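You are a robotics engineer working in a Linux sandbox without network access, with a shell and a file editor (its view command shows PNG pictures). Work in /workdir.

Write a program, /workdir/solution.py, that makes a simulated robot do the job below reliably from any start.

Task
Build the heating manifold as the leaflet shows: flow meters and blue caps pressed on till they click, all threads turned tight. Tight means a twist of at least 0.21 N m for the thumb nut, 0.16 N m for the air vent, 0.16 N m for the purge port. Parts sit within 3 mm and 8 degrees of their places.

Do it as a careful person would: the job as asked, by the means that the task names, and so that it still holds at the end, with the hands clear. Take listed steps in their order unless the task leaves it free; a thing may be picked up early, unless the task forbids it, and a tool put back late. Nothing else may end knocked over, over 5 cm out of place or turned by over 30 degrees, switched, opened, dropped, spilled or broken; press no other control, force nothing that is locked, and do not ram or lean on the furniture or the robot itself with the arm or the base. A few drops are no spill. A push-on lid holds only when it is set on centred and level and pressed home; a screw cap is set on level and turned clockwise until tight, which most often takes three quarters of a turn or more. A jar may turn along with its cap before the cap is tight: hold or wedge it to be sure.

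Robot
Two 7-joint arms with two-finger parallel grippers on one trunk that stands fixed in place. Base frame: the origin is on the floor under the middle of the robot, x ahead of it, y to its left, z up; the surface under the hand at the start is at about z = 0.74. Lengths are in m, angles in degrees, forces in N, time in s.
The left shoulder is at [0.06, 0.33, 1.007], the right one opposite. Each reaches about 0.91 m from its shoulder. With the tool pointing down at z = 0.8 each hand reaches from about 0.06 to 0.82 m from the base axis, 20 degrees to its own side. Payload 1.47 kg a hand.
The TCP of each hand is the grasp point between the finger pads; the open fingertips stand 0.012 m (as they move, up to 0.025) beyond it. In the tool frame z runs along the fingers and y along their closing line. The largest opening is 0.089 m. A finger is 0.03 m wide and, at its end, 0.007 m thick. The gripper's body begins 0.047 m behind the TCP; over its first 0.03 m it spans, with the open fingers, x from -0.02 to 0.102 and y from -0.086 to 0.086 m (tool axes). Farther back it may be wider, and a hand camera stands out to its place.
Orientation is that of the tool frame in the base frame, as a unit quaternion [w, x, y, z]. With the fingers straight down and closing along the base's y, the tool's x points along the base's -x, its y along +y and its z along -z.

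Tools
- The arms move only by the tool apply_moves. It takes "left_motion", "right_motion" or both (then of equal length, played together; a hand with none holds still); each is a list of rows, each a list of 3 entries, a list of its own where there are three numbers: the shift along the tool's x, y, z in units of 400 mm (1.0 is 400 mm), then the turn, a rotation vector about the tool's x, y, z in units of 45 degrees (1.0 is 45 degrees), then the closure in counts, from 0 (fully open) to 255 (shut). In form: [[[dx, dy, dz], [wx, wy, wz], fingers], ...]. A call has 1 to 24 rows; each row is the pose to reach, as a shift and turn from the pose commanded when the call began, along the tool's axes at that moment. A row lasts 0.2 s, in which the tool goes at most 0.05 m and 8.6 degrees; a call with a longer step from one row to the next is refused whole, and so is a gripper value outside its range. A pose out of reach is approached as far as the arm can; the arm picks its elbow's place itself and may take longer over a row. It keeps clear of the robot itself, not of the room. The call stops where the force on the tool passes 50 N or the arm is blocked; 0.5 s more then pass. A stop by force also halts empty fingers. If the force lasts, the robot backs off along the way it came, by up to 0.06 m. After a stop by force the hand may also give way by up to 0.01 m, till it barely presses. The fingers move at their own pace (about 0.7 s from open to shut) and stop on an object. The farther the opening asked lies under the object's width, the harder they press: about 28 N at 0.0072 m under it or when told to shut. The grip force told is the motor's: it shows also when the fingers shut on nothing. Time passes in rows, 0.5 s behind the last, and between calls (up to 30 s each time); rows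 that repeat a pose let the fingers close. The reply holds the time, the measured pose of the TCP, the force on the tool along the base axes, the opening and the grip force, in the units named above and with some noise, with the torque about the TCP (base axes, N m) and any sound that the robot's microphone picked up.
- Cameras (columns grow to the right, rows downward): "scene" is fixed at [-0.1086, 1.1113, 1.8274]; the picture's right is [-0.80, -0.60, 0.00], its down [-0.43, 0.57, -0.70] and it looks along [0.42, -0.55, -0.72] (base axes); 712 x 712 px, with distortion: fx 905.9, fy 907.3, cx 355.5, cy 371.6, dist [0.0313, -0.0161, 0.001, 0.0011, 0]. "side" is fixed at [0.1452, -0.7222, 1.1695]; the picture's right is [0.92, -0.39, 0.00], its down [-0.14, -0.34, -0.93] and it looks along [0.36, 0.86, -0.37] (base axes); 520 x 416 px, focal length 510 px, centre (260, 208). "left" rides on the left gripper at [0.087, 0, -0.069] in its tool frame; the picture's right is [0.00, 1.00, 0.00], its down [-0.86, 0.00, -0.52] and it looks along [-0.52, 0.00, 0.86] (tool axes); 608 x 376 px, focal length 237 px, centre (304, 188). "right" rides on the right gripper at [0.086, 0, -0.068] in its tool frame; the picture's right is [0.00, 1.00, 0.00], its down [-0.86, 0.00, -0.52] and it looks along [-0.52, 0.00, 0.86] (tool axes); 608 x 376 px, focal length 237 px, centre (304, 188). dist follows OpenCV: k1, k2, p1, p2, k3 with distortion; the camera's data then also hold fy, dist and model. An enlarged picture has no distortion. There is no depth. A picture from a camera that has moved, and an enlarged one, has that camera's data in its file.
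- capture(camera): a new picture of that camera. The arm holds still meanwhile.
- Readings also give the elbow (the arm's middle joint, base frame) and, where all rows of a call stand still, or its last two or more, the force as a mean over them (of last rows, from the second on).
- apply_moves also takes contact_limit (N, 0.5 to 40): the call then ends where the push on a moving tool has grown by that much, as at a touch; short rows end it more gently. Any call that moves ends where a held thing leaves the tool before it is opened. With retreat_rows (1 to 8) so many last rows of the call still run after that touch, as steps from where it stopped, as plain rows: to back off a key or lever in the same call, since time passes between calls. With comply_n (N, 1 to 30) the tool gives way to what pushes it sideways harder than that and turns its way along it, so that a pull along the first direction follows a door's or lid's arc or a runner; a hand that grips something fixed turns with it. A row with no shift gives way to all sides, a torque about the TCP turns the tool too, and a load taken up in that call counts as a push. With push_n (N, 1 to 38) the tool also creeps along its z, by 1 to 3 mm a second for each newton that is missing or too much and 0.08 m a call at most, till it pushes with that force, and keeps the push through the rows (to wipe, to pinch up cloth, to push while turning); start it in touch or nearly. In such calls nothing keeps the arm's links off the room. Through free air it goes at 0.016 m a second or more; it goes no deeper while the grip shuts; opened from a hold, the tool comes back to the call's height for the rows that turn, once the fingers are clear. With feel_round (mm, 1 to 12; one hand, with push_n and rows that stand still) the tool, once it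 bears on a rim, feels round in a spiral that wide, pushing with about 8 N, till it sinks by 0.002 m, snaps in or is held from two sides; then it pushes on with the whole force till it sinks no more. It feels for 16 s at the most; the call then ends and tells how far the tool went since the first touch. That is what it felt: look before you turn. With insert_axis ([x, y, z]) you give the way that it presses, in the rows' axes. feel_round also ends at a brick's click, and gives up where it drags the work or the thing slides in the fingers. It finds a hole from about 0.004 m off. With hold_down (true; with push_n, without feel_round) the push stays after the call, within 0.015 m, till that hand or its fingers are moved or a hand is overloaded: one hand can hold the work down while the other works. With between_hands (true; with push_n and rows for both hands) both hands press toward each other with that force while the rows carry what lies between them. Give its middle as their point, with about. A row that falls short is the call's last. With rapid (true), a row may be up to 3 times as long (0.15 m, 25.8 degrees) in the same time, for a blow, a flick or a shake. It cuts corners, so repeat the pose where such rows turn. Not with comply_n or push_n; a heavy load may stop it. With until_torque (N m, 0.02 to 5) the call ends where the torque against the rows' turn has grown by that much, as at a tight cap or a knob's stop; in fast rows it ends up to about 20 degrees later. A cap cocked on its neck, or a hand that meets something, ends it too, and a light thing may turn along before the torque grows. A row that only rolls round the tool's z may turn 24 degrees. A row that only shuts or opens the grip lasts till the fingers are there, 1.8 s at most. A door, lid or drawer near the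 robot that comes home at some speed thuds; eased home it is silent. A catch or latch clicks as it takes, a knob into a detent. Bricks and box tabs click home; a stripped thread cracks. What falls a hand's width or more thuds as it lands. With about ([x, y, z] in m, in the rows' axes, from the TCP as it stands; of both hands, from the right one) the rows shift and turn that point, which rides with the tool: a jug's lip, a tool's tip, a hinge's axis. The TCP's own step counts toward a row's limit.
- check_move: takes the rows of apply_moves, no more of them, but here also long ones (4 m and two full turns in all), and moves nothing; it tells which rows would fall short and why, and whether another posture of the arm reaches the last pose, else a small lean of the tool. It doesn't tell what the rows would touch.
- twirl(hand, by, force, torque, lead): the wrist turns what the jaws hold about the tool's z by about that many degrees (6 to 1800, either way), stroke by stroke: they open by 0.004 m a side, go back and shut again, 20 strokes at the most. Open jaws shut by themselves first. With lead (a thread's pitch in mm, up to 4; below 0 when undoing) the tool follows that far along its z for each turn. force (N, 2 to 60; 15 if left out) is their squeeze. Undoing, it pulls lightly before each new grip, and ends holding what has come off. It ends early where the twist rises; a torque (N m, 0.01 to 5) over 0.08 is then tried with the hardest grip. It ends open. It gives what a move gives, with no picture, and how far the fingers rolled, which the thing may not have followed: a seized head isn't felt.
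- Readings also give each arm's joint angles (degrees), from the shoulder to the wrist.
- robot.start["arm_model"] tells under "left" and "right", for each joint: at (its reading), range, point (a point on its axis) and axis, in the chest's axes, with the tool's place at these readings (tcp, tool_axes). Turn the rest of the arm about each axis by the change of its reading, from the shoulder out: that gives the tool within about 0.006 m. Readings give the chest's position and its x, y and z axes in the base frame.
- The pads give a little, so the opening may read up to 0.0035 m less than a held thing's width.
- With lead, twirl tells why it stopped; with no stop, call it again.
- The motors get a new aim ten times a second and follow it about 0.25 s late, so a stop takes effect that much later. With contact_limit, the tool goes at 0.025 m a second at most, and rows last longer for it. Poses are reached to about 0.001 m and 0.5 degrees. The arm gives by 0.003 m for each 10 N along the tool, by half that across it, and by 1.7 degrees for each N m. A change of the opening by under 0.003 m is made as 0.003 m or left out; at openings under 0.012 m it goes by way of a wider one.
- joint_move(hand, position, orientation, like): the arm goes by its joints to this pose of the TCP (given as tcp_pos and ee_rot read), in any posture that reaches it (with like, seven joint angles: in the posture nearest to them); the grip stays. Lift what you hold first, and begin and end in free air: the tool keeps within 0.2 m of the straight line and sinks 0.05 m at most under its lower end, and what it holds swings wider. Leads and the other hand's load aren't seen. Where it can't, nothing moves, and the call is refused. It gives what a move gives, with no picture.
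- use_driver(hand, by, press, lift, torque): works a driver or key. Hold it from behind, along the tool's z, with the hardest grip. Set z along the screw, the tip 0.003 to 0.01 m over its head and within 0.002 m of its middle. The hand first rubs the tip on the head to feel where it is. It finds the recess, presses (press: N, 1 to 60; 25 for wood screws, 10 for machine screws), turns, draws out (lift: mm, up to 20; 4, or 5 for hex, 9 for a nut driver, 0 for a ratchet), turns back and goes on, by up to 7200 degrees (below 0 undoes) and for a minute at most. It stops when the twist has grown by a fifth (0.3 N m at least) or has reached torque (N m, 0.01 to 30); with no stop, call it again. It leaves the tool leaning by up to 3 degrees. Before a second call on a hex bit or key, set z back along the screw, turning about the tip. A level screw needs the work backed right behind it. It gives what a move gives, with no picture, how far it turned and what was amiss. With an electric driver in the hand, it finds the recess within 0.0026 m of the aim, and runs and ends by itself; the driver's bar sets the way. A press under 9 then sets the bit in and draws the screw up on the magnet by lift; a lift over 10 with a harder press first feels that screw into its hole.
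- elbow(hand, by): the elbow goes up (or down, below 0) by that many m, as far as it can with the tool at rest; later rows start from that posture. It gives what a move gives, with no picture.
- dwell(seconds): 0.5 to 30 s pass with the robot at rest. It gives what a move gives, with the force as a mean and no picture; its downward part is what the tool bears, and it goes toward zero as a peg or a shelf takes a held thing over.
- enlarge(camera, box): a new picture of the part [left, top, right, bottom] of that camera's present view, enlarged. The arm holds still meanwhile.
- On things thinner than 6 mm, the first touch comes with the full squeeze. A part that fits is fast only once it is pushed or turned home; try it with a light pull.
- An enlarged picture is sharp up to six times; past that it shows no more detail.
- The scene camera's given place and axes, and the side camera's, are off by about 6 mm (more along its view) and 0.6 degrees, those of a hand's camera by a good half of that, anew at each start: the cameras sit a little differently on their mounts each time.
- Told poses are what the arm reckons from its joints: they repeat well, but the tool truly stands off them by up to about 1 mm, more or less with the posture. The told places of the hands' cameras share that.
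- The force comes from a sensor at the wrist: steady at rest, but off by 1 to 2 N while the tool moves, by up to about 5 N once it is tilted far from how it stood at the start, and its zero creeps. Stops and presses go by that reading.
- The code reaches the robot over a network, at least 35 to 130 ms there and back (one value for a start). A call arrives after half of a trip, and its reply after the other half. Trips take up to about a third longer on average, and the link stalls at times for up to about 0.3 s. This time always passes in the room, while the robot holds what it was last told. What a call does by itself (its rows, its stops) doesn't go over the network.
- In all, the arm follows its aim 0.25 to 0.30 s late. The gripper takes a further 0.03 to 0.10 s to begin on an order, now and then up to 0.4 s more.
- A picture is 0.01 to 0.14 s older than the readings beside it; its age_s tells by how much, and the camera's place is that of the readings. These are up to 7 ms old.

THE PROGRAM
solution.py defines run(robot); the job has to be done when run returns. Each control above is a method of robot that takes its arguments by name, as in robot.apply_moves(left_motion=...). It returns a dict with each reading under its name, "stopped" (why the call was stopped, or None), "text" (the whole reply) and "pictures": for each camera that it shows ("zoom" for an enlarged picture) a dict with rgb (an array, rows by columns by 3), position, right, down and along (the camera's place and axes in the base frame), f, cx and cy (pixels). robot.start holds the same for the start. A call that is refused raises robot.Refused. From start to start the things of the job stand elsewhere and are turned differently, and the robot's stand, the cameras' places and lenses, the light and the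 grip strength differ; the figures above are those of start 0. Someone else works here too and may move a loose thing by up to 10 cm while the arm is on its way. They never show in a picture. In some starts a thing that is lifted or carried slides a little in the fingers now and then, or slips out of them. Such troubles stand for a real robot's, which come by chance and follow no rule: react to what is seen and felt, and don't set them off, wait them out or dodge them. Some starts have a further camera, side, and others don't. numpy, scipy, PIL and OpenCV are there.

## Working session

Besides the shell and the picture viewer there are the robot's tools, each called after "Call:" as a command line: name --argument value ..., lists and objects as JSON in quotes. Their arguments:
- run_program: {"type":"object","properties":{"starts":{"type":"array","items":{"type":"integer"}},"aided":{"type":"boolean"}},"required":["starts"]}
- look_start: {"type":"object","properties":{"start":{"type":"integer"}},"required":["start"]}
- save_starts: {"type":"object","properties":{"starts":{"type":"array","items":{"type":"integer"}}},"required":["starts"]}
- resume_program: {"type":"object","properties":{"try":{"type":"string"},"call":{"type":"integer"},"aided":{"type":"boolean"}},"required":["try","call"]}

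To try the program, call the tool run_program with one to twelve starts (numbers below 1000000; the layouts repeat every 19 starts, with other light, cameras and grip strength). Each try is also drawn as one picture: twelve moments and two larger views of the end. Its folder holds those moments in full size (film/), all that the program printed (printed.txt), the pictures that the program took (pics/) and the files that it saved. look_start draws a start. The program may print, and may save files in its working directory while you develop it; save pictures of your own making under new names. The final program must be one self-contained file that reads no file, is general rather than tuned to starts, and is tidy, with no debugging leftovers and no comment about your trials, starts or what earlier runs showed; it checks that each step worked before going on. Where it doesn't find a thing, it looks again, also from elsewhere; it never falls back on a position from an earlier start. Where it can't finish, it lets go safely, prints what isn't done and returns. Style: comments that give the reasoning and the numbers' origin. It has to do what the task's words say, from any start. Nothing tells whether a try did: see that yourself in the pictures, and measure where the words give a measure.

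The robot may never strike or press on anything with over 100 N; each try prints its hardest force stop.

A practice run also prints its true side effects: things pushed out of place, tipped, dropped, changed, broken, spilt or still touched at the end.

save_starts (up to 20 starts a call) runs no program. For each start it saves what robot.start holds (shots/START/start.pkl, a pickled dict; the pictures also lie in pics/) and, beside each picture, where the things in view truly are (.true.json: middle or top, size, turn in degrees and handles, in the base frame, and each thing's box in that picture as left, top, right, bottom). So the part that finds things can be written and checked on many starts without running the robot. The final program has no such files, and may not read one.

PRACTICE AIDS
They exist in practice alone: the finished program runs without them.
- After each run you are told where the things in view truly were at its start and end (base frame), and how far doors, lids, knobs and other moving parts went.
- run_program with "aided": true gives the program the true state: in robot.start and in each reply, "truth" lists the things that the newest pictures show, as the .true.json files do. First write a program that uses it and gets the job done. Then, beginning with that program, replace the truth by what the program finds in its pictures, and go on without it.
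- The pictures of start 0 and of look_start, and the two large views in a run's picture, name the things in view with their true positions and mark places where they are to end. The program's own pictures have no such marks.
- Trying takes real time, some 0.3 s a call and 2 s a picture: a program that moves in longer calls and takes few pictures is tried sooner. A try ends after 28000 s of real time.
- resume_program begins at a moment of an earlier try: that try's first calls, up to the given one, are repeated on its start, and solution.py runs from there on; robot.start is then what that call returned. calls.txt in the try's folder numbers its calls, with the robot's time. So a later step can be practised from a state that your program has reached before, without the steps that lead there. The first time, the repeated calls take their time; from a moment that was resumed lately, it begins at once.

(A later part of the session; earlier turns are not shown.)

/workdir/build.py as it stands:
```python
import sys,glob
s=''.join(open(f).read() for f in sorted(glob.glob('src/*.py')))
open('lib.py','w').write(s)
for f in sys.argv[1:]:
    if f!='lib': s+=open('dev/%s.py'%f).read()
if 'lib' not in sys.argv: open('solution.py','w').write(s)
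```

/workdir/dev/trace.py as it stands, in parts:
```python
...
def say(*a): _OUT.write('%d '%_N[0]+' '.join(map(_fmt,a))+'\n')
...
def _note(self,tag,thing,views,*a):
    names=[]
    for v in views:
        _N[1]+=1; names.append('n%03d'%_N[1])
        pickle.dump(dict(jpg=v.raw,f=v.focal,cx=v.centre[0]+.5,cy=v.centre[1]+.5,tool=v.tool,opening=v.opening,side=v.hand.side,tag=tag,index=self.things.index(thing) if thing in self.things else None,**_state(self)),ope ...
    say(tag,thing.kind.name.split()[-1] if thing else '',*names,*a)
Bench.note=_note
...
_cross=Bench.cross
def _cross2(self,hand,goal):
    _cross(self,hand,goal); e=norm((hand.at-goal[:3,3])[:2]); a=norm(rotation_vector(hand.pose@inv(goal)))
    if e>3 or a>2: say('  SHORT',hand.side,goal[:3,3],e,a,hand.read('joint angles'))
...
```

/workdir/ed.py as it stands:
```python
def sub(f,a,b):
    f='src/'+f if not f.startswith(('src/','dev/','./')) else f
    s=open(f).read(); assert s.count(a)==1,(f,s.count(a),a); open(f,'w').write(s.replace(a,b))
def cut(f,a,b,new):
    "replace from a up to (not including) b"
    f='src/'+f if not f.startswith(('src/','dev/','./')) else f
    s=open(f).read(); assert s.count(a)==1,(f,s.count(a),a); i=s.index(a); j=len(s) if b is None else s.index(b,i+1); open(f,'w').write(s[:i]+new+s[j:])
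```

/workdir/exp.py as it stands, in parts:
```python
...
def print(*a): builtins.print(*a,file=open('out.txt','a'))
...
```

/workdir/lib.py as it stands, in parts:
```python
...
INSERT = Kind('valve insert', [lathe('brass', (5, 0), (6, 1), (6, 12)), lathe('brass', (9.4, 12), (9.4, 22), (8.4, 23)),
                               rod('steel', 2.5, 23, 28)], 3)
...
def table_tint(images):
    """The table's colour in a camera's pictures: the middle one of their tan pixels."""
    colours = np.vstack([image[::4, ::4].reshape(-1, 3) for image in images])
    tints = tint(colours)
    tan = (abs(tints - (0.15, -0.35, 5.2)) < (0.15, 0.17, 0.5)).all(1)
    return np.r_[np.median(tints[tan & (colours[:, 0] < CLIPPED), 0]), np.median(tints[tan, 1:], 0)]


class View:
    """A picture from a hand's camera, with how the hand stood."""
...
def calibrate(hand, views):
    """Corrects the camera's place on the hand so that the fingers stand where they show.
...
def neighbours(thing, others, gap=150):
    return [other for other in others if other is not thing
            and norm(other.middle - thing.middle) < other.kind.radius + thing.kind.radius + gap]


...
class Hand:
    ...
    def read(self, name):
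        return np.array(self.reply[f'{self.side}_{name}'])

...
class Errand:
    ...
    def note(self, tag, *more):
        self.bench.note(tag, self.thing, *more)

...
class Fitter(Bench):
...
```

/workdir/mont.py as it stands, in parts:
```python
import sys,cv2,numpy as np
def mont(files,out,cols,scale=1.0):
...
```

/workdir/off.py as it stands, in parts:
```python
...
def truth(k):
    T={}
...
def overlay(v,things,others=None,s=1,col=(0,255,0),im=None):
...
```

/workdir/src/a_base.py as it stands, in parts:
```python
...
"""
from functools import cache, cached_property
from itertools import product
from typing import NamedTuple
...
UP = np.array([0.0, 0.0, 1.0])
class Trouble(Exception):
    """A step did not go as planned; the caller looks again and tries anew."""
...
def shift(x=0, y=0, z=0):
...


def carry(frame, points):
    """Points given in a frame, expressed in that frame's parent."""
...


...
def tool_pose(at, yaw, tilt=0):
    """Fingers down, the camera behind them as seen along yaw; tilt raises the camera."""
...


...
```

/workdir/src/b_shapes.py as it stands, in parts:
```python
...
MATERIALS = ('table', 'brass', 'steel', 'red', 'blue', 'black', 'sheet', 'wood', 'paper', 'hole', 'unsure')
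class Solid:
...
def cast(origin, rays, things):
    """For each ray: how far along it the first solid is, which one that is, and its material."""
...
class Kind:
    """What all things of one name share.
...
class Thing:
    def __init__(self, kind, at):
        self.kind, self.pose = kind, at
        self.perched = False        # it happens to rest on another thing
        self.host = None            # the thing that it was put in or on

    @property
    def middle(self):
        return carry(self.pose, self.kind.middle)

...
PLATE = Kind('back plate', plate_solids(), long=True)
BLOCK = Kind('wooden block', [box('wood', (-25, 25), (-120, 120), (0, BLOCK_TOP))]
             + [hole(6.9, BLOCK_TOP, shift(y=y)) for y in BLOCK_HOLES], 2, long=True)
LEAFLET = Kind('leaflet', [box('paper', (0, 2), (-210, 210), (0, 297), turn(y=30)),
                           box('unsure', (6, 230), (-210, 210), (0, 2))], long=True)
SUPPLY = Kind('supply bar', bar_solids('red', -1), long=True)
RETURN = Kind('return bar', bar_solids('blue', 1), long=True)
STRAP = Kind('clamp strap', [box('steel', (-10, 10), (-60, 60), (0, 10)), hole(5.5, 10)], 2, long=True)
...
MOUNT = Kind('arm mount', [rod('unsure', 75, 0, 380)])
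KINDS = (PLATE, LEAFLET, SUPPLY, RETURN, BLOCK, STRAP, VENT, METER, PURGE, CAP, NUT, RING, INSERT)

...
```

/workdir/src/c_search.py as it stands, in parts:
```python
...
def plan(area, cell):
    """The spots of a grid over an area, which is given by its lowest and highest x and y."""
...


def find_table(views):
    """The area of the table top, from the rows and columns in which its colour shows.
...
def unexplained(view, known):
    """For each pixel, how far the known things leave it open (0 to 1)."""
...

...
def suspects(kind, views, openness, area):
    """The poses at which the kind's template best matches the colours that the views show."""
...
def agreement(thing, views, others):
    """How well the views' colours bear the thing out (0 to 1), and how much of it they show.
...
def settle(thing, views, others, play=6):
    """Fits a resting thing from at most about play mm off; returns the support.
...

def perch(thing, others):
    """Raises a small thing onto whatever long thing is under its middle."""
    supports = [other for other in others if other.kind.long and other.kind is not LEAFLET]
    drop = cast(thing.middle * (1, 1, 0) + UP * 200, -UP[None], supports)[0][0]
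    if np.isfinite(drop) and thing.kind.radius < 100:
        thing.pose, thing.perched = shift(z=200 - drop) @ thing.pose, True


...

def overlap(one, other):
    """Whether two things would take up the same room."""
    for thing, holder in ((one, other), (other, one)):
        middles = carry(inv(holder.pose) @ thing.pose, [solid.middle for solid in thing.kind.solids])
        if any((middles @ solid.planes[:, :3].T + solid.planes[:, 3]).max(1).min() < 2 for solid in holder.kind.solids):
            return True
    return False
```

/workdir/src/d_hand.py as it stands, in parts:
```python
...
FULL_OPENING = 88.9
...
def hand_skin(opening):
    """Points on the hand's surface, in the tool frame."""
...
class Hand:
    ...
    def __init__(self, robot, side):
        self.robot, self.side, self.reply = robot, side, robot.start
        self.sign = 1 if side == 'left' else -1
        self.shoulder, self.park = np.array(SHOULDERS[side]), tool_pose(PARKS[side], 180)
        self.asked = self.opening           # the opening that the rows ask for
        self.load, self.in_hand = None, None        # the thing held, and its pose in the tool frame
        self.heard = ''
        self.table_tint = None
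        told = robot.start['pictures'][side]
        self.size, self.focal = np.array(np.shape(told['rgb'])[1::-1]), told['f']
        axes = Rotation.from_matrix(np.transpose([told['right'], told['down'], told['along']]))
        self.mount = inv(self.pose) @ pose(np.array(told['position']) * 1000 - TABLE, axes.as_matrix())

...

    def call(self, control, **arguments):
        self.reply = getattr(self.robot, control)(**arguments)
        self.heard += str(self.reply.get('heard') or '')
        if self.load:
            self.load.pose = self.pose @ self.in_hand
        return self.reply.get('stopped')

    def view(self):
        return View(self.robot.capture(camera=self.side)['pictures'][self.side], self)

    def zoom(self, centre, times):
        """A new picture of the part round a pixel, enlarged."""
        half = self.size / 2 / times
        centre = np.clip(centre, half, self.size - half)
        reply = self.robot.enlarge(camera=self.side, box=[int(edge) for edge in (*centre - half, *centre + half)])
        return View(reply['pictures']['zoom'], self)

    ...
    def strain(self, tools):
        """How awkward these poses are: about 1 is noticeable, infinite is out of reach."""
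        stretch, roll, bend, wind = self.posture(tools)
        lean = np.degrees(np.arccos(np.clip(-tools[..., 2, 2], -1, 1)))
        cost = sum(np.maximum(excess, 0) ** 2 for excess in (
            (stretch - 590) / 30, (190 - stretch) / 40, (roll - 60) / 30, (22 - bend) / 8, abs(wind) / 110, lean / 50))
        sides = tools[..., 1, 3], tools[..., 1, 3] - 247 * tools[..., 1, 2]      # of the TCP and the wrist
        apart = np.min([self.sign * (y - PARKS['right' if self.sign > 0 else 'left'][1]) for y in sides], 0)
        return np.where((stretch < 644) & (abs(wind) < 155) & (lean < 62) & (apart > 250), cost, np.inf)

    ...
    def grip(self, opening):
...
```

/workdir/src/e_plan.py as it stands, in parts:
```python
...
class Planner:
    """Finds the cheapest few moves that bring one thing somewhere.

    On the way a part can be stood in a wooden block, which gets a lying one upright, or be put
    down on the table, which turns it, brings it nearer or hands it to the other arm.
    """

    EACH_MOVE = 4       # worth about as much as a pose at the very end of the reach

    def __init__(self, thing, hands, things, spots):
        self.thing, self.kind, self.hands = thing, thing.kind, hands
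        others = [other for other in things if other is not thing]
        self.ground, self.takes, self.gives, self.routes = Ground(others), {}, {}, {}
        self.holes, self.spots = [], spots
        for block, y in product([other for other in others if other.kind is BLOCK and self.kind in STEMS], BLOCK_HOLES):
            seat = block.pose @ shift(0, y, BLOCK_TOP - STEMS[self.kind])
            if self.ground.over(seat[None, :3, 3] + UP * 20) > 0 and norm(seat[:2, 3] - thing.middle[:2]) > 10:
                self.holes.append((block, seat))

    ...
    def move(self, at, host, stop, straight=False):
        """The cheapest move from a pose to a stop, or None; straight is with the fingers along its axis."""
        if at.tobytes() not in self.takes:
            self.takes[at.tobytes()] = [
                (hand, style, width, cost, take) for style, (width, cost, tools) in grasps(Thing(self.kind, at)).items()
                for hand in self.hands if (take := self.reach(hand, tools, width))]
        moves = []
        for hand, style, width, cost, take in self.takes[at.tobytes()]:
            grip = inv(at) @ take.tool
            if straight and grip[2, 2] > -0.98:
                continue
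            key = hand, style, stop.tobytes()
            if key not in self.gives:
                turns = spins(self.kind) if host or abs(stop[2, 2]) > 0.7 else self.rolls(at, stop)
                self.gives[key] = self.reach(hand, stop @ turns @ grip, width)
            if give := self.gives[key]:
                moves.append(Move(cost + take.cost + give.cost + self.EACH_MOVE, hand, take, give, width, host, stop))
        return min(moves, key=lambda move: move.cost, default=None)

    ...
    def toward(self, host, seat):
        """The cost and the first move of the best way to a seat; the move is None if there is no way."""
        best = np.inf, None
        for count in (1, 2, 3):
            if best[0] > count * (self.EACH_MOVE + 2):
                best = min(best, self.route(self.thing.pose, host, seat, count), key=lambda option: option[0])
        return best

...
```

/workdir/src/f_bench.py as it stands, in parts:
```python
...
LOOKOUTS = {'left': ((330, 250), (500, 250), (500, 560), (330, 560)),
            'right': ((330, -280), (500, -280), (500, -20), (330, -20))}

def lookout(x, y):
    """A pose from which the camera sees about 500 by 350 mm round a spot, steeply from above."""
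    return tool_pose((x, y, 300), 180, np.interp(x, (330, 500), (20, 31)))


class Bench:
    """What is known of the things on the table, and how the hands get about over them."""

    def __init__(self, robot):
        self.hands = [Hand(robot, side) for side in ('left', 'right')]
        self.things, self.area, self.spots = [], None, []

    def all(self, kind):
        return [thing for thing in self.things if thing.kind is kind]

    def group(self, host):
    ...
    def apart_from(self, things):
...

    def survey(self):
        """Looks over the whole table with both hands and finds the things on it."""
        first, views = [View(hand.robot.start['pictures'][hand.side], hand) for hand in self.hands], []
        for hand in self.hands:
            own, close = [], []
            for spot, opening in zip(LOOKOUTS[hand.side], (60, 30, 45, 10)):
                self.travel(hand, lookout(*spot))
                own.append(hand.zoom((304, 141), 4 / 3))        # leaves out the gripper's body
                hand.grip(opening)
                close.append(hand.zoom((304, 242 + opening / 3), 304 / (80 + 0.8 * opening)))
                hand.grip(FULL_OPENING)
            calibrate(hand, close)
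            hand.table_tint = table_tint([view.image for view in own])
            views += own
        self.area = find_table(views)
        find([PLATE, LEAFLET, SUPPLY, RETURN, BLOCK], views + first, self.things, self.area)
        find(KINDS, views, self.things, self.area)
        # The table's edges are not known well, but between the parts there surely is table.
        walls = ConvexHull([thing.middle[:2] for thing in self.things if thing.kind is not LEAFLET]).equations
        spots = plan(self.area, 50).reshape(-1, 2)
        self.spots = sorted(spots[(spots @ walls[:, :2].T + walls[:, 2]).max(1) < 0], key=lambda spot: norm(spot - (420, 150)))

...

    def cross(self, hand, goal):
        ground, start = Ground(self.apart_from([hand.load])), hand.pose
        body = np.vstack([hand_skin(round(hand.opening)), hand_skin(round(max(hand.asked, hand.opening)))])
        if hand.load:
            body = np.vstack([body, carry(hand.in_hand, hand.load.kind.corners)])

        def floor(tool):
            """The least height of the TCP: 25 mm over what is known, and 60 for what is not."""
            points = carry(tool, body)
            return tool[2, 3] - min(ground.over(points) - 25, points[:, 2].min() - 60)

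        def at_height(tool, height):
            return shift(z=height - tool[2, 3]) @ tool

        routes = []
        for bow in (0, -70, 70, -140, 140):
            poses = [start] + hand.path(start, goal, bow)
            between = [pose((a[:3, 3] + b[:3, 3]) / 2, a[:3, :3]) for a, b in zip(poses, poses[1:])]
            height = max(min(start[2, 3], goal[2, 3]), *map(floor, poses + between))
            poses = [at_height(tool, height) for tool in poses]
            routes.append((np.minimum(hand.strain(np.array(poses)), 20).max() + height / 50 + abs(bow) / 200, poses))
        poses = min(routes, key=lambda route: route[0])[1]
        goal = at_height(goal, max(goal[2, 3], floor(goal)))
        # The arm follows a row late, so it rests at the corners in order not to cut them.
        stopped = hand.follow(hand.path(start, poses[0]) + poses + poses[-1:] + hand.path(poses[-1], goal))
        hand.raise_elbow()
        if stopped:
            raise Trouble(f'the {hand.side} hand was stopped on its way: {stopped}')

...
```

```bash
cd /workdir && cat > e1.py <<'E'
from ed import *
sub('a_base.py',"from functools import","from copy import copy\nfrom functools import")
sub('b_shapes.py',"""        self.host = None            # the thing that it was put in or on
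""","""        self.host = None            # the thing that it was put in or on
        self.step = None            # the step of the leaflet that it has completed
        self.doubts = 0             # how often it was not there when a hand came for it
        self.moves = 0              # how often it has been put down on its way
""")
cut('c_search.py',"def perch(","def overlap(",'''def sureness(thing, views, others, play):
    """Fits a resting thing to the views, and returns how well they then bear it out (0 to 1).

    Real things mostly score 0.4 to 0.8, chance likenesses under 0.3.  One with evenly
    spaced holes looks much the same one hole further on, so those places are tried too.
    """
    def score(guess):
        support = settle(guess, views, others, play)
        colour, shown = agreement(guess, views, others)
        return colour * support * min(shown / min(0.6, 40 / guess.kind.radius), 1), guess.pose

    others = [other for other in others if other is not thing]
    scores = [score(copy(thing))]
    for pitch in {SUPPLY: (-50, 50), RETURN: (-50, 50), BLOCK: (-60, 60)}.get(thing.kind, ()):
        scores.append(score(Thing(thing.kind, scores[0][1] @ shift(y=pitch))))
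    best, thing.pose = max(scores, key=lambda pair: pair[0])
    return best


def perch(thing, others):
    """Raises a small thing onto whatever long thing is under its middle."""
    supports = [other for other in others if other.kind.long and other.kind is not LEAFLET]
    drop = cast(thing.middle * (1, 1, 0) + UP * 200, -UP[None], supports)[0][0]
    if np.isfinite(drop) and thing.kind.radius < 100:
        thing.pose, thing.perched = shift(z=200 - drop) @ thing.pose, True
    return thing


def lacking(kind, things):
    return sum(thing.kind is kind for thing in things) < kind.count


def find(kinds, views, known, area, former=()):
    """Adds to known the things of these kinds that it lacks and the views show, the surest first.

    What is found explains its pixels away, so a further round may bring out more.  Where
    a thing was before it is likely still, unless a close look has failed to show it there.
    """
    kinds = [kind for kind in kinds if lacking(kind, known)]
    openness = [unexplained(view, known) for view in views] if kinds else []
    judged = []
    for kind in kinds:
        earlier = [thing for thing in former if thing.kind is kind and not thing.host]
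        for thing in [copy(old) for old in earlier] + [perch(new, known) for new in suspects(kind, views, openness, area)]:
            if agreement(thing, views, known)[0] > 0.15:
                score = sureness(thing, views, known, 12 if kind.long else 6)
                for old in earlier:
                    if norm(old.middle - thing.middle) < 5:
                        score, thing.doubts = score + 0.1 - 0.2 * old.doubts, old.doubts
                judged.append((score, thing))
    found = []
    for score, thing in sorted(judged, key=lambda pair: -pair[0]):
        thing.dbg = score
        # Doubtful ones wait for a round in which nothing better is found.
        if (score > (0.35 if found else 0.25) and lacking(thing.kind, known)
                and not any(overlap(thing, other) for other in known)):
            known.append(thing)
            found.append(thing)
        elif not any(overlap(thing, other) for other in known): REJ.append(thing)
    return found + find(kinds, views, known, area, former) if found else []
REJ=[]


def as_one(group):
    """A thing with its riders, as the only one of a kind of its own."""
    solids = [Solid(MATERIALS[solid.material], carry(inv(group[0].pose) @ thing.pose, solid.corners))
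              for thing in group for solid in thing.kind.solids]
    return Thing(Kind(group[0].kind.name, solids, long=True), group[0].pose)


''')
sub('d_hand.py',"""        self.heard = ''
        self.table""","""        self.spoilt = []                    # poses at which something went wrong
        self.heard = ''
        self.table""")
cut('d_hand.py',"    def call(","    def view(",'''    def call(self, control, **arguments):
        """Works a control; returns why it stopped early, if it did."""
        try:
            self.reply = getattr(self.robot, control)(**arguments)
        except self.robot.Refused as refusal:
            raise Trouble(f'the {self.side} arm refused a move: {refusal}') from None
        self.heard += str(self.reply.get('heard') or '')
        if self.load:
            self.load.pose = self.pose @ self.in_hand
            if self.opening < 3:
                name, self.load = self.load.kind.name, None
                raise Trouble(f'the {name} slipped out of the {self.side} hand')
        return self.reply.get('stopped')

''')
cut('d_hand.py',"    def view(","    def zoom(","")
sub('d_hand.py',"""        sides = tools""","""        for spoilt in self.spoilt:      # within 30 mm and 26 degrees
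            gap = inv(spoilt) @ tools
            cost = cost + 4 * ((norm(gap[..., :3, 3], axis=-1) < 30) & (np.linalg.trace(gap[..., :3, :3]) > 2.8))
        sides = tools""")
sub('e_plan.py',"""    EACH_MOVE = 4       # worth about as much as a pose at the very end of the reach

""","")
sub('e_plan.py',"""        others = [other for other in things if other is not thing]
""","""        # A move is worth about a pose at the very end of the reach, and more once some have been made.
        self.each_move = 4 + 3 * thing.moves
        others = [other for other in things if other is not thing]
""")
sub('e_plan.py',"give.cost + self.EACH_MOVE","give.cost + self.each_move")
sub('e_plan.py',"(self.EACH_MOVE + 2)","(self.each_move + 2)")

cut('f_bench.py',"def lookout(","class Bench",'''# Each further look over the table is taken from places that are off these by so much.
DETOURS = ((0, 0), (-30, 70), (30, -70), (40, 90), (-50, -90))


def lookout(x, y):
    """A pose from which the camera sees about 500 by 350 mm round a spot, steeply from above."""
    return tool_pose((x, y, 300), 180, np.interp(x, (330, 500), (20, 31)))


''')
cut('f_bench.py',"        self.things, self.area, self.spots = [], None, []","    def all(",'''        self.things, self.area, self.spots = [], None, []
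        self.doubted = []           # things that were not where they were thought to be
        self.detours = cycle(DETOURS)

''')
sub('a_base.py',"import product","import cycle, product")
cut('f_bench.py',"    def survey(","    def cross(",'''    def look_over(self, hand, detour):
        """Takes a picture from each of a hand's lookouts, and yields it while the hand is still there."""
        for spot in LOOKOUTS[hand.side]:
            self.travel(hand, lookout(*np.add(spot, detour)), FULL_OPENING)
            hand.grip(FULL_OPENING)
            yield hand.zoom((304, 141), 4 / 3)      # leaves out the gripper's body

    def survey(self):
        """Learns how the cameras sit and see, and finds the table and the things on it."""
        first, views = [View(hand.robot.start['pictures'][hand.side], hand) for hand in self.hands], []
        detour = next(self.detours)
        for hand in self.hands:
            own, close = [], []
            for view, opening in zip(self.look_over(hand, detour), (60, 30, 45, 10)):
                own.append(view)
                hand.grip(opening)
                close.append(hand.zoom((304, 242 + opening / 3), 304 / (80 + 0.8 * opening)))
            calibrate(hand, close)
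            hand.table_tint = table_tint([view.image for view in own])
            views += own
        self.area = find_table(views)
        self.note('survey', None, first + views)
        find(LARGE, views + first, self.things, self.area)
        find(KINDS, views, self.things, self.area)
        self.note('found', None, [], len(self.things), min(thing.dbg for thing in self.things))
        # The table's edges are not known well, but between the parts there surely is table.
        walls = ConvexHull([thing.middle[:2] for thing in self.things if thing.kind is not LEAFLET]).equations
        spots = plan(self.area, 50).reshape(-1, 2)
        self.spots = sorted(spots[(spots @ walls[:, :2].T + walls[:, 2]).max(1) < 0], key=lambda spot: norm(spot - (420, 150)))

    def review(self):
        """Looks over the table again, from other places, and brings what is known up to date."""
        detour = next(self.detours)
        views = [view for hand in self.hands for view in self.look_over(hand, detour)]
        self.note('review', None, views)
        hosts = [thing for thing in self.things if not thing.host and len(self.group(thing)) > 1]
        for group in map(self.group, hosts):
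            whole = as_one(group)
            for found in find([whole.kind], views, self.apart_from(group), self.area, [whole]):
                motion = found.pose @ inv(whole.pose)
                self.note('group', group[0], [], found.dbg, found.middle - whole.middle)
                if abs(found.corners - whole.corners).max() > 3:        # else close looks knew it better
                    for thing in group:
                        thing.pose = motion @ thing.pose
        former = [thing for thing in self.things if not thing.host and thing not in hosts and thing.kind is not LEAFLET]
        self.things, former = self.apart_from(former), former + self.doubted
        find(LARGE, views, self.things, self.area, former)
        find(KINDS, views, self.things, self.area, former)
        self.note('found', None, [], len(self.things), *[(t.kind.name, t.middle, t.dbg) for t in self.things if not t.host and not any(o.kind is t.kind and norm(o.middle - t.middle) < 5 for o in former + self.all(LEAFLET) + hosts)])
        # What shows nowhere else is taken to be where it was, till three close looks have failed.
        self.doubted = []
        for thing in sorted(former, key=lambda thing: thing.doubts):
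            if (thing.doubts < 3 and lacking(thing.kind, self.things)
                    and (thing.host or not any(overlap(thing, other) for other in self.things))):
                self.things.append(thing)
                self.note('restored', thing, [], thing.middle, thing.doubts)
            elif thing.doubts and not thing.host:
                self.doubted.append(thing)

    def doubt(self, thing):
        """Takes a thing off the map, till the next review."""
        thing.doubts += 1
        self.things, self.doubted = self.apart_from([thing]), self.doubted + [thing]

    def travel(self, hand, goal, opening=None):
        """Goes up, across and down to the goal, or to as low over it as is well clear of everything.

        There is room to go to the given opening there.  The other arm gets out of the way first.
        """
        for other in self.hands:
            if other is not hand and norm(other.at - other.park[:3, 3]) > 30:
                self.cross(other, other.park)
        self.cross(hand, goal, opening)

''')
sub('f_bench.py',"def cross(self, hand, goal):","def cross(self, hand, goal, opening=None):")
sub('f_bench.py',"hand_skin(round(max(hand.asked, hand.opening)))","hand_skin(round(opening or hand.opening))")
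sub('b_shapes.py',"KINDS = (PLATE, LEAFLET, SUPPLY, RETURN, BLOCK, STRAP,","LARGE = (PLATE, LEAFLET, SUPPLY, RETURN, BLOCK)\nKINDS = (*LARGE, STRAP,")
sub('dev/trace.py',"def _cross2(self,hand,goal):\n    _cross(self,hand,goal)","def _cross2(self,hand,goal,opening=None):\n    _cross(self,hand,goal,opening)")
sub('dev/trace.py',"say(tag,thing.kind.name.split()[-1] if thing else '',*names,*a)","say(tag,thing.kind.name.split()[-1] if thing else '',*(names[:1]+names[-1:] if len(names)>2 else names),*a)")
E
python3 e1.py && cat > dev/surv.py <<'E'

def _run(robot):
    f=Fitter(robot); f.survey(); f.note('end',None,[f.hands[1].zoom((304,141),4/3)])
E
python3 build.py trace surv
```

```text
(no output)
```

Call:
run_program --starts '[6,21,28,29,31,32,37]'

```text
start 6: the program ran to its end; ended at 79 s after 47 calls; force stops 0; side effects: none; picture: runs/025_start6/film.png
truly, at the start (base frame, m): back plate middle [0.445, 0.197, 0.777], turned -96.0 degrees; supply bar middle [0.444, 0.422, 0.764], turned 0.0 degrees; return bar middle [0.465, -0.032, 0.764], turned 1.0 degrees; clamp strap middle [0.305, 0.285, 0.745], turned -17.0 degrees; clamp strap middle [0.3, 0.122, 0.745], turned -2.0 degrees; lock ring middle [0.506, 0.756, 0.746], turned -64.0 degrees; valve insert middle [0.39, -0.089, 0.754], turned -101.0 degrees; lock ring middle [0.691, 0.63, 0.746], turned 28.0 degrees; valve insert middle [0.629, -0.233, 0.754], turned 137.0 degrees; lock ring middle [0.587, 0.3, 0.746], turned -157.0 degrees; valve insert middle [0.286, 0.031, 0.754], turned 50.0 degrees; thumb nut middle [0.635, 0.035, 0.747], turned -153.0 degrees; thumb nut middle [0.61, 0.233, 0.747], turned 132.0 degrees; flow meter middle [0.291, 0.519, 0.749], turned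 82.0 degrees; valve cap middle [0.38, -0.214, 0.756], turned 112.0 degrees; flow meter middle [0.628, 0.608, 0.749], turned -47.0 degrees
truly, at the end (base frame, m): back plate middle [0.445, 0.197, 0.777], turned -96.0 degrees; supply bar middle [0.444, 0.422, 0.764], turned 0.0 degrees; return bar middle [0.465, -0.032, 0.764], turned 1.0 degrees; clamp strap middle [0.305, 0.285, 0.745], turned -17.0 degrees; clamp strap middle [0.3, 0.122, 0.745], turned -2.0 degrees; lock ring middle [0.506, 0.756, 0.746], turned -64.0 degrees; valve insert middle [0.39, -0.089, 0.754], turned -101.0 degrees; lock ring middle [0.691, 0.63, 0.746], turned 28.0 degrees; valve insert middle [0.629, -0.233, 0.754], turned 137.0 degrees; lock ring middle [0.587, 0.3, 0.746], turned -157.0 degrees; valve insert middle [0.286, 0.031, 0.754], turned 50.0 degrees; thumb nut middle [0.635, 0.035, 0.747], turned -153.0 degrees; thumb nut middle [0.61, 0.233, 0.747], turned 132.0 degrees; flow meter middle [0.291, 0.519, 0.749], turned 82.0 degrees; valve cap middle [0.38, -0.214, 0.756], turned 112.0 degrees; flow meter middle [0.628, 0.608, 0.749], turned -47.0 degrees

start 21: the program ran to its end; ended at 79 s after 47 calls; force stops 0; side effects: none; picture: runs/025_start21/film.png
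truly, at the start (base frame, m): back plate middle [0.48, 0.091, 0.777], turned -90.0 degrees; supply bar middle [0.451, 0.323, 0.764], turned 0.0 degrees; return bar middle [0.441, -0.145, 0.764], turned -8.0 degrees; clamp strap middle [0.337, 0.205, 0.745], turned 146.0 degrees; clamp strap middle [0.317, 0.066, 0.745], turned 162.0 degrees; lock ring middle [0.423, 0.544, 0.746], turned -87.0 degrees; valve insert middle [0.676, -0.275, 0.754], turned 101.0 degrees; lock ring middle [0.438, 0.622, 0.746], turned 123.0 degrees; valve insert middle [0.295, -0.029, 0.754], turned -171.0 degrees; lock ring middle [0.374, 0.508, 0.746], turned 117.0 degrees; valve insert middle [0.385, -0.373, 0.754], turned -40.0 degrees; thumb nut middle [0.602, 0.121, 0.747], turned -162.0 degrees; thumb nut middle [0.646, -0.193, 0.747], turned 150.0 degrees; flow meter middle [0.464, 0.482, 0.749], turned -28.0 degrees; valve cap middle [0.287, -0.36, 0.756], turned -71.0 degrees; flow meter middle [0.592, 0.393, 0.749], turned -1.0 degrees
truly, at the end (base frame, m): back plate middle [0.48, 0.091, 0.777], turned -90.0 degrees; supply bar middle [0.451, 0.323, 0.764], turned 0.0 degrees; return bar middle [0.441, -0.145, 0.764], turned -8.0 degrees; clamp strap middle [0.337, 0.205, 0.745], turned 146.0 degrees; clamp strap middle [0.317, 0.066, 0.745], turned 162.0 degrees; lock ring middle [0.423, 0.544, 0.746], turned -87.0 degrees; valve insert middle [0.676, -0.275, 0.754], turned 101.0 degrees; lock ring middle [0.438, 0.622, 0.746], turned 123.0 degrees; valve insert middle [0.295, -0.029, 0.754], turned -171.0 degrees; lock ring middle [0.374, 0.508, 0.746], turned 117.0 degrees; valve insert middle [0.385, -0.373, 0.754], turned -40.0 degrees; thumb nut middle [0.602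, 0.121, 0.747], turned -162.0 degrees; thumb nut middle [0.646, -0.193, 0.747], turned 150.0 degrees; flow meter middle [0.464, 0.482, 0.749], turned -28.0 degrees; valve cap middle [0.287, -0.36, 0.756], turned -71.0 degrees; flow meter middle [0.592, 0.393, 0.749], turned -1.0 degrees

start 28: the program ran to its end; ended at 78 s after 46 calls; force stops 0; side effects: none; picture: runs/025_start28/film.png
truly, at the start (base frame, m): back plate middle [0.539, 0.272, 0.777], turned -89.0 degrees; supply bar middle [0.551, 0.473, 0.764], turned 0.0 degrees; return bar middle [0.597, -0.011, 0.764], turned -4.0 degrees; clamp strap middle [0.394, 0.337, 0.745], turned 19.0 degrees; clamp strap middle [0.423, 0.173, 0.745], turned 2.0 degrees; lock ring middle [0.658, 0.773, 0.746], turned 150.0 degrees; valve insert middle [0.467, 0.074, 0.754], turned 126.0 degrees; lock ring middle [0.749, 0.552, 0.746], turned 129.0 degrees; valve insert middle [0.787, -0.026, 0.754], turned 135.0 degrees; lock ring middle [0.649, 0.376, 0.746], turned 56.0 degrees; valve insert middle [0.398, 0.064, 0.754], turned 171.0 degrees; thumb nut middle [0.715, 0.268, 0.747], turned 23.0 degrees; thumb nut middle [0.748, 0.165, 0.747], turned -59.0 degrees; flow meter middle [0.47, 0.674, 0.749], turned 174.0 degrees; valve cap middle [0.505, -0.257, 0.756], turned -89.0 degrees; flow meter middle [0.403, 0.63, 0.749], turned 2.0 degrees
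truly, at the end (base frame, m): back plate middle [0.539, 0.272, 0.777], turned -89.0 degrees; supply bar middle [0.551, 0.473, 0.764], turned 0.0 degrees; return bar middle [0.597, -0.011, 0.764], turned -4.0 degrees; clamp strap middle [0.394, 0.337, 0.745], turned 19.0 degrees; clamp strap middle [0.423, 0.173, 0.745], turned 2.0 degrees; lock ring middle [0.658, 0.773, 0.746], turned 150.0 degrees; valve insert middle [0.467, 0.074, 0.754], turned 126.0 degrees; lock ring middle [0.749, 0.552, 0.746], turned 129.0 degrees; valve insert middle [0.787, -0.026, 0.754], turned 135.0 degrees; lock ring middle [0.649, 0.376, 0.746], turned 56.0 degrees; valve insert middle [0.398, 0.064, 0.754], turned 171.0 degrees; thumb nut middle [0.715, 0.268, 0.747], turned 23.0 degrees; thumb nut middle [0.748, 0.165, 0.747], turned -59.0 degrees; flow meter middle [0.47, 0.674, 0.749], turned 174.0 degrees; valve cap middle [0.505, -0.257, 0.756], turned -89.0 degrees; flow meter middle [0.403, 0.63, 0.749], turned 2.0 degrees

start 29: the program ran to its end; ended at 78 s after 46 calls; force stops 0; side effects: none; picture: runs/025_start29/film.png
truly, at the start (base frame, m): back plate middle [0.458, 0.157, 0.777], turned -90.0 degrees; supply bar middle [0.451, 0.373, 0.764], turned 0.0 degrees; return bar middle [0.496, -0.068, 0.764], turned -8.0 degrees; clamp strap middle [0.31, 0.215, 0.745], turned 151.0 degrees; clamp strap middle [0.293, 0.076, 0.745], turned -2.0 degrees; lock ring middle [0.626, 0.524, 0.746], turned 46.0 degrees; valve insert middle [0.286, -0.156, 0.754], turned 51.0 degrees; lock ring middle [0.656, 0.348, 0.746], turned 60.0 degrees; valve insert middle [0.357, -0.26, 0.754], turned -96.0 degrees; lock ring middle [0.392,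 0.593, 0.746], turned 83.0 degrees; valve insert middle [0.385, -0.302, 0.754], turned 87.0 degrees; thumb nut middle [0.607, 0.108, 0.747], turned 155.0 degrees; thumb nut middle [0.65, 0.202, 0.747], turned -111.0 degrees; flow meter middle [0.286, 0.637, 0.749], turned -79.0 degrees; valve cap middle [0.662, -0.227, 0.756], turned -62.0 degrees; flow meter middle [0.536, 0.437, 0.749], turned 173.0 degrees
truly, at the end (base frame, m): back plate middle [0.458, 0.157, 0.777], turned -90.0 degrees; supply bar middle [0.451, 0.373, 0.764], turned 0.0 degrees; return bar middle [0.496, -0.068, 0.764], turned -8.0 degrees; clamp strap middle [0.31, 0.215, 0.745], turned 151.0 degrees; clamp strap middle [0.293, 0.076, 0.745], turned -2.0 degrees; lock ring middle [0.626, 0.524, 0.746], turned 46.0 degrees; valve insert middle [0.286, -0.156, 0.754], turned 51.0 degrees; lock ring middle [0.656, 0.348, 0.746], turned 60.0 degrees; valve insert middle [0.357, -0.26, 0.754], turned -96.0 degrees; lock ring middle [0.392, 0.593, 0.746], turned 83.0 degrees; valve insert middle [0.385, -0.302, 0.754], turned 87.0 degrees; thumb nut middle [0.607, 0.108, 0.747], turned 155.0 degrees; thumb nut middle [0.65, 0.202, 0.747], turned -111.0 degrees; flow meter middle [0.286, 0.637, 0.749], turned -79.0 degrees; valve cap middle [0.662, -0.227, 0.756], turned -62.0 degrees; flow meter middle [0.536, 0.437, 0.749], turned 173.0 degrees

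start 31: the program ran to its end; ended at 81 s after 46 calls; force stops 0; side effects: none; picture: runs/025_start31/film.png
truly, at the start (base frame, m): back plate middle [0.583, 0.268, 0.777], turned -84.0 degrees; supply bar middle [0.531, 0.489, 0.764], turned 0.0 degrees; return bar middle [0.587, -0.008, 0.764], turned 4.0 degrees; clamp strap middle [0.397, 0.33, 0.745], turned -2.0 degrees; clamp strap middle [0.41, 0.177, 0.745], turned -4.0 degrees; lock ring middle [0.787, 0.666, 0.746], turned -67.0 degrees; valve insert middle [0.56, 0.076, 0.754], turned 104.0 degrees; lock ring middle [0.451, 0.752, 0.746], turned 84.0 degrees; valve insert middle [0.587, -0.154, 0.754], turned -161.0 degrees; lock ring middle [0.67, 0.691, 0.746], turned -164.0 degrees; valve insert middle [0.388, -0.161, 0.754], turned -128.0 degrees; thumb nut middle [0.742, 0.116, 0.747], turned 14.0 degrees; thumb nut middle [0.733, 0.212, 0.747], turned 28.0 degrees; flow meter middle [0.609, 0.701, 0.749], turned -71.0 degrees; valve cap middle [0.73, -0.115, 0.756], turned -39.0 degrees; flow meter middle [0.538, 0.66, 0.749], turned -152.0 degrees
truly, at the end (base frame, m): back plate middle [0.583, 0.268, 0.777], turned -84.0 degrees; supply bar middle [0.531, 0.489, 0.764], turned 0.0 degrees; return bar middle [0.587, -0.008, 0.764], turned 4.0 degrees; clamp strap middle [0.397, 0.33, 0.745], turned -2.0 degrees; clamp strap middle [0.41, 0.177, 0.745], turned -4.0 degrees; lock ring middle [0.787, 0.666, 0.746], turned -67.0 degrees; valve insert middle [0.56, 0.076, 0.754], turned 104.0 degrees; lock ring middle [0.451, 0.752, 0.746], turned 84.0 degrees; valve insert middle [0.587, -0.154, 0.754], turned -161.0 degrees; lock ring middle [0.67, 0.691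, 0.746], turned -164.0 degrees; valve insert middle [0.388, -0.161, 0.754], turned -128.0 degrees; thumb nut middle [0.742, 0.116, 0.747], turned 14.0 degrees; thumb nut middle [0.733, 0.212, 0.747], turned 28.0 degrees; flow meter middle [0.609, 0.701, 0.749], turned -71.0 degrees; valve cap middle [0.73, -0.115, 0.756], turned -39.0 degrees; flow meter middle [0.538, 0.66, 0.749], turned -152.0 degrees

start 32: the program ran to its end; ended at 77 s after 47 calls; force stops 0; side effects: none; picture: runs/025_start32/film.png
truly, at the start (base frame, m): back plate middle [0.528, 0.286, 0.777], turned -89.0 degrees; supply bar middle [0.497, 0.543, 0.764], turned 4.0 degrees; return bar middle [0.501, 0.065, 0.764], turned -1.0 degrees; clamp strap middle [0.411, 0.335, 0.745], turned 3.0 degrees; clamp strap middle [0.338, 0.235, 0.745], turned -6.0 degrees; lock ring middle [0.39, 0.772, 0.746], turned 67.0 degrees; valve insert middle [0.417, 0.126, 0.754], turned 77.0 degrees; lock ring middle [0.623, 0.761, 0.746], turned -96.0 degrees; valve insert middle [0.404, 0.227, 0.754], turned -23.0 degrees; lock ring middle [0.721, 0.613, 0.746], turned -85.0 degrees; valve insert middle [0.337, -0.172, 0.754], turned 64.0 degrees; thumb nut middle [0.642, 0.399, 0.747], turned -95.0 degrees; thumb nut middle [0.697, 0.233, 0.747], turned -82.0 degrees; flow meter middle [0.369, 0.442, 0.749], turned -123.0 degrees; valve cap middle [0.539, -0.21, 0.756], turned 43.0 degrees; flow meter middle [0.456, 0.811, 0.749], turned -150.0 degrees
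truly, at the end (base frame, m): back plate middle [0.528, 0.286, 0.777], turned -89.0 degrees; supply bar middle [0.497, 0.543, 0.764], turned 4.0 degrees; return bar middle [0.501, 0.065, 0.764], turned -1.0 degrees; clamp strap middle [0.411, 0.335, 0.745], turned 3.0 degrees; clamp strap middle [0.338, 0.235, 0.745], turned -6.0 degrees; lock ring middle [0.39, 0.772, 0.746], turned 67.0 degrees; valve insert middle [0.417, 0.126, 0.754], turned 77.0 degrees; lock ring middle [0.623, 0.761, 0.746], turned -96.0 degrees; valve insert middle [0.404, 0.227, 0.754], turned -23.0 degrees; lock ring middle [0.721, 0.613, 0.746], turned -85.0 degrees; valve insert middle [0.337, -0.172, 0.754], turned 64.0 degrees; thumb nut middle [0.642, 0.399, 0.747], turned -95.0 degrees; thumb nut middle [0.697, 0.233, 0.747], turned -82.0 degrees; flow meter middle [0.369, 0.442, 0.749], turned -123.0 degrees; valve cap middle [0.539, -0.21, 0.756], turned 43.0 degrees; flow meter middle [0.456, 0.811, 0.749], turned -150.0 degrees

start 37: the program ran to its end; ended at 79 s after 45 calls; force stops 0; side effects: none; picture: runs/025_start37/film.png
truly, at the start (base frame, m): back plate middle [0.551, 0.253, 0.777], turned -89.0 degrees; supply bar middle [0.529, 0.488, 0.764], turned -2.0 degrees; return bar middle [0.607, 0.002, 0.764], turned -1.0 degrees; clamp strap middle [0.427, 0.334, 0.745], turned 10.0 degrees; clamp strap middle [0.428, 0.172, 0.745], turned 9.0 degrees; lock ring middle [0.727, 0.608, 0.746], turned 66.0 degrees; valve insert middle [0.381, 0.144, 0.754], turned 104.0 degrees; lock ring middle [0.815, 0.596, 0.746], turned -65.0 degrees; valve insert middle [0.394, 0.067, 0.754], turned -123.0 degrees; lock ring middle [0.68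, 0.773, 0.746], turned -127.0 degrees; valve insert middle [0.617, -0.145, 0.754], turned 38.0 degrees; thumb nut middle [0.74, 0.279, 0.747], turned 48.0 degrees; thumb nut middle [0.674, 0.259, 0.747], turned 57.0 degrees; flow meter middle [0.484, 0.771, 0.749], turned -54.0 degrees; valve cap middle [0.712, -0.095, 0.756], turned -26.0 degrees; flow meter middle [0.562, 0.636, 0.749], turned -161.0 degrees
truly, at the end (base frame, m): back plate middle [0.551, 0.253, 0.777], turned -89.0 degrees; supply bar middle [0.529, 0.488, 0.764], turned -2.0 degrees; return bar middle [0.607, 0.002, 0.764], turned -1.0 degrees; clamp strap middle [0.427, 0.334, 0.745], turned 10.0 degrees; clamp strap middle [0.428, 0.172, 0.745], turned 9.0 degrees; lock ring middle [0.727, 0.608, 0.746], turned 66.0 degrees; valve insert middle [0.381, 0.144, 0.754], turned 104.0 degrees; lock ring middle [0.815, 0.596, 0.746], turned -65.0 degrees; valve insert middle [0.394, 0.067, 0.754], turned -123.0 degrees; lock ring middle [0.68, 0.773, 0.746], turned -127.0 degrees; valve insert middle [0.617, -0.145, 0.754], turned 38.0 degrees; thumb nut middle [0.74, 0.279, 0.747], turned 48.0 degrees; thumb nut middle [0.674, 0.259, 0.747], turned 57.0 degrees; flow meter middle [0.484, 0.771, 0.749], turned -54.0 degrees; valve cap middle [0.712, -0.095, 0.756], turned -26.0 degrees; flow meter middle [0.562, 0.636, 0.749], turned -161.0 degrees
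```

```bash
cd /workdir && cat > t30.py <<'E'
from off import *
for r in sorted(glob.glob('runs/025_*')):
    k=int(r.split('start')[1]); v,K,_,d=note(r[5:],11); T=truth(k)
    e=[min([norm(o.middle-t.middle) for t in K if o.kind is t.kind]+[99]) for o in T]
    print(r,open(r+'/out.txt').read().split('\n')[1],[kd.name for kd in KINDS if lacking(kd,K)],'%.1f'%max(e),T[np.argmax(e)].kind.name)
E
python3 t30.py
```

```text
runs/025_start21 46 found  24 0.48 [] 1.4 return bar
runs/025_start28 45 found  22 0.45 ['leaflet', 'valve insert'] 99.0 valve insert
runs/025_start29 45 found  24 0.37 [] 2.9 clamp strap
runs/025_start31 45 found  23 0.46 ['leaflet'] 1.8 lock ring
runs/025_start32 46 found  24 0.48 [] 1.7 thumb nut
runs/025_start37 44 found  23 0.48 ['leaflet'] 1.7 valve insert
runs/025_start6 46 found  24 0.48 [] 1.6 clamp strap
```

```bash
cd /workdir && cat > sv2.py <<'E'
# sv2.py run first last state -> survey views with the map of note 'state'
from off import *
run=sys.argv[1]; a,b,s=map(int,sys.argv[2:5]); K=note(run,s)[1]; print(note(run,s)[3]['area'])
ims=[cv2.resize(overlay(note(run,n)[0],K),None,fx=.75,fy=.75,interpolation=cv2.INTER_AREA) for n in range(a,b+1)]
ims+=[ims[0]*0]*(-len(ims)%3)
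cv2.imwrite('v/a.png',np.vstack([np.hstack(ims[i:i+3]) for i in range(0,len(ims),3)]))
E
python3 sv2.py 025_start28 3 10 11
```

```text
[[ 180. -340.]
 [ 815.  830.]]
```

View /workdir/v/a.png

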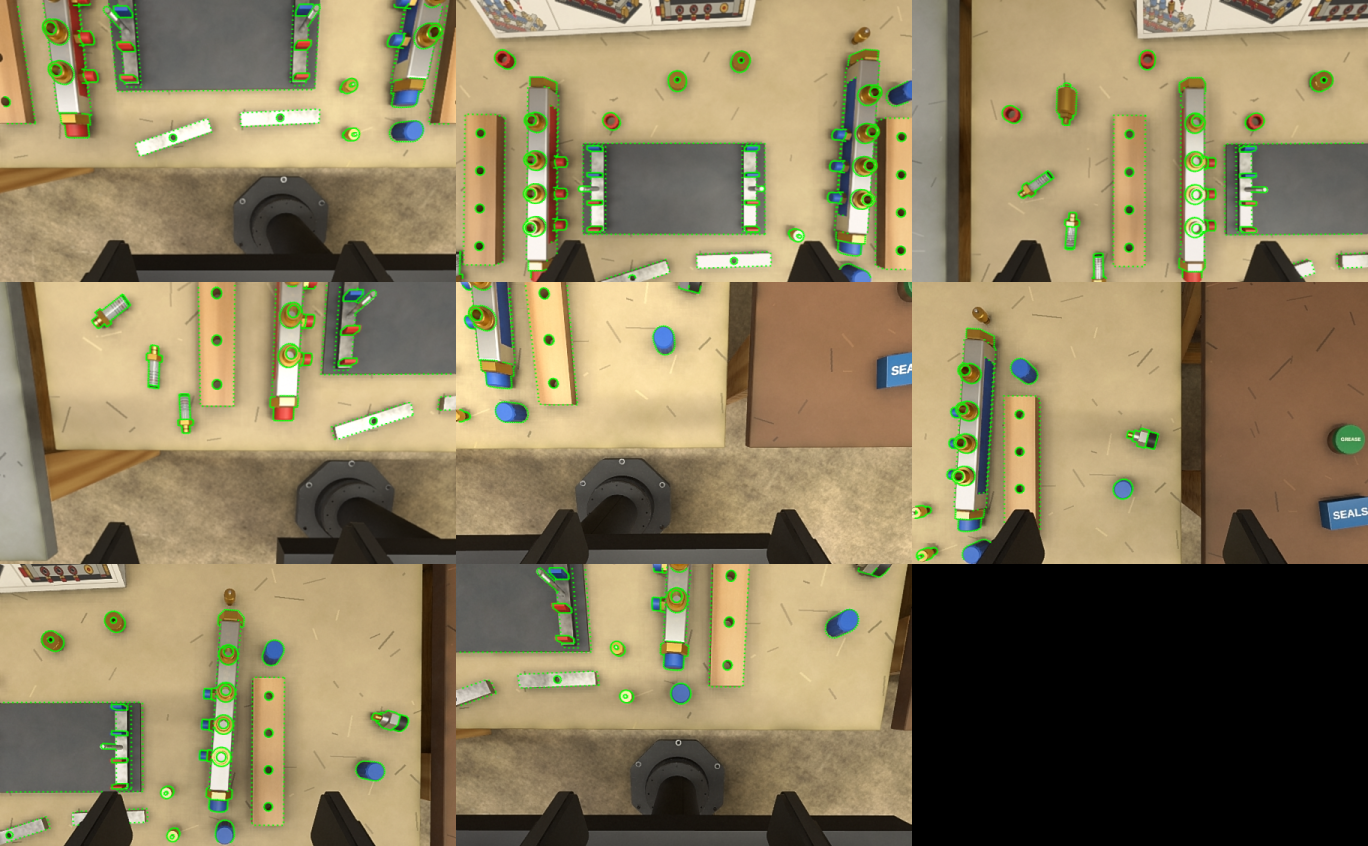

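```bash
cd /workdir && cat dev/collect.py | head -30; cat > t31.py <<'E'
from off import *
run='025_start28'; V=[note(run,n)[0] for n in range(1,11)]; _,K,_,d=note(run,11)
t=[t for t in truth(28) if t.kind is INSERT and t.middle[0]>700][0]; print(t.middle,agreement(t,V[2:],K), sureness(t,V[2:],K,6),agreement(t,V[2:],K),t.middle)
op=[unexplained(v,K) for v in V[2:]]
print([s.middle for s in suspects(INSERT,V[2:],op,d['area'])])
print([(overlap(t,o),o.kind.name) for o in neighbours(t,K,0)])
E
python3 t31.py; python3 - <<'E'
import pickle,numpy as np
R=pickle.load(open('/workdir/found.pkl','rb'))
print([(k,[p[:2,3].round().tolist() for n,p in r[0] if n=='leaflet'],r[1].ravel().tolist()) for k,r in enumerate(R) if k in (0,9,12,13,18,6)])
E
```

```text
import pickle
class View:
    def __init__(s,p,h): s.d=dict(rgb=p['rgb'],f=p['f'],cx=p['cx'],cy=p['cy'],tool=h.pose,opening=h.opening,side=h.side,mount=h.mount,joints=h.read('joint angles'),truth=h.reply.get('truth'))
def run(robot):
    L=[]; H=[Hand(robot,s) for s in('left','right')]
    def log(tag,v): v.d['tag']=tag; L.append(v.d)
    for h in H: log('start',View(robot.start['pictures'][h.side],h))
    def go(h,T):
        s=h.move(T); e=norm(h.at-T[:3,3])
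        if s or e>5: print(h.side,T[:3,3],round(e,1),s and s[:200],h.read('joint angles'))
    go(H[1],tool_pose((300,-280,300),180,15))
    for h,P in ((H[0],[(300,250),(550,250),(550,560),(300,560)]),(H[1],[(300,-280),(550,-280),(550,-20),(300,-20)])):
        for k,(x,y) in enumerate(P):
            go(h,tool_pose((x,y,300),180,31 if x>400 else 15)); log('full',h.view()); log('survey',h.view([76,0,532,282]))
            o=(60,30,45,10)[k]; h.grip(o); w=(130,100,115,90)[k]; log('finger',h.view([304-w,180,304+w,180+w*1.237])); h.grip(89)
    pickle.dump(L,open('log.pkl','wb'))
[787. -26.  14.] (np.float64(0.7946047877885628), np.float64(3.0)) 0.599002584982259 (np.float64(0.8074753539972589), np.float64(3.0)) [785.9  -25.14  14.  ]
[array([805., 160.,  14.]), array([467.5,  75. ,  14. ]), array([795., 330.,  14.]), array([790. , 432.5,  14. ]), array([797.5, 300. ,  14. ]), array([792.5, 390. ,  14. ]), array([787.5, 462.5,  14. ]), array([792.5, 410. ,  14. ]), array([792.5, 370. ,  14. ]), array([397.5,  62.5,  14. ]), array([795. , 242.5,  14. ])]
[(False, 'return bar')]
[(0, [[695.0, 288.0]], [180.0, -340.0, 875.0, 830.0]), (6, [[710.0, 278.0]], [180.0, -390.0, 865.0, 780.0]), (9, [[798.0, 359.0]], [180.0, -340.0, 870.0, 830.0]), (12, [[807.0, 307.0]], [180.0, -340.0, 870.0, 830.0]), (13, [[769.0, 239.0]], [180.0, -290.0, 870.0, 880.0]), (18, [[794.0, 218.0]], [180.0, -340.0, 870.0, 830.0])]
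```

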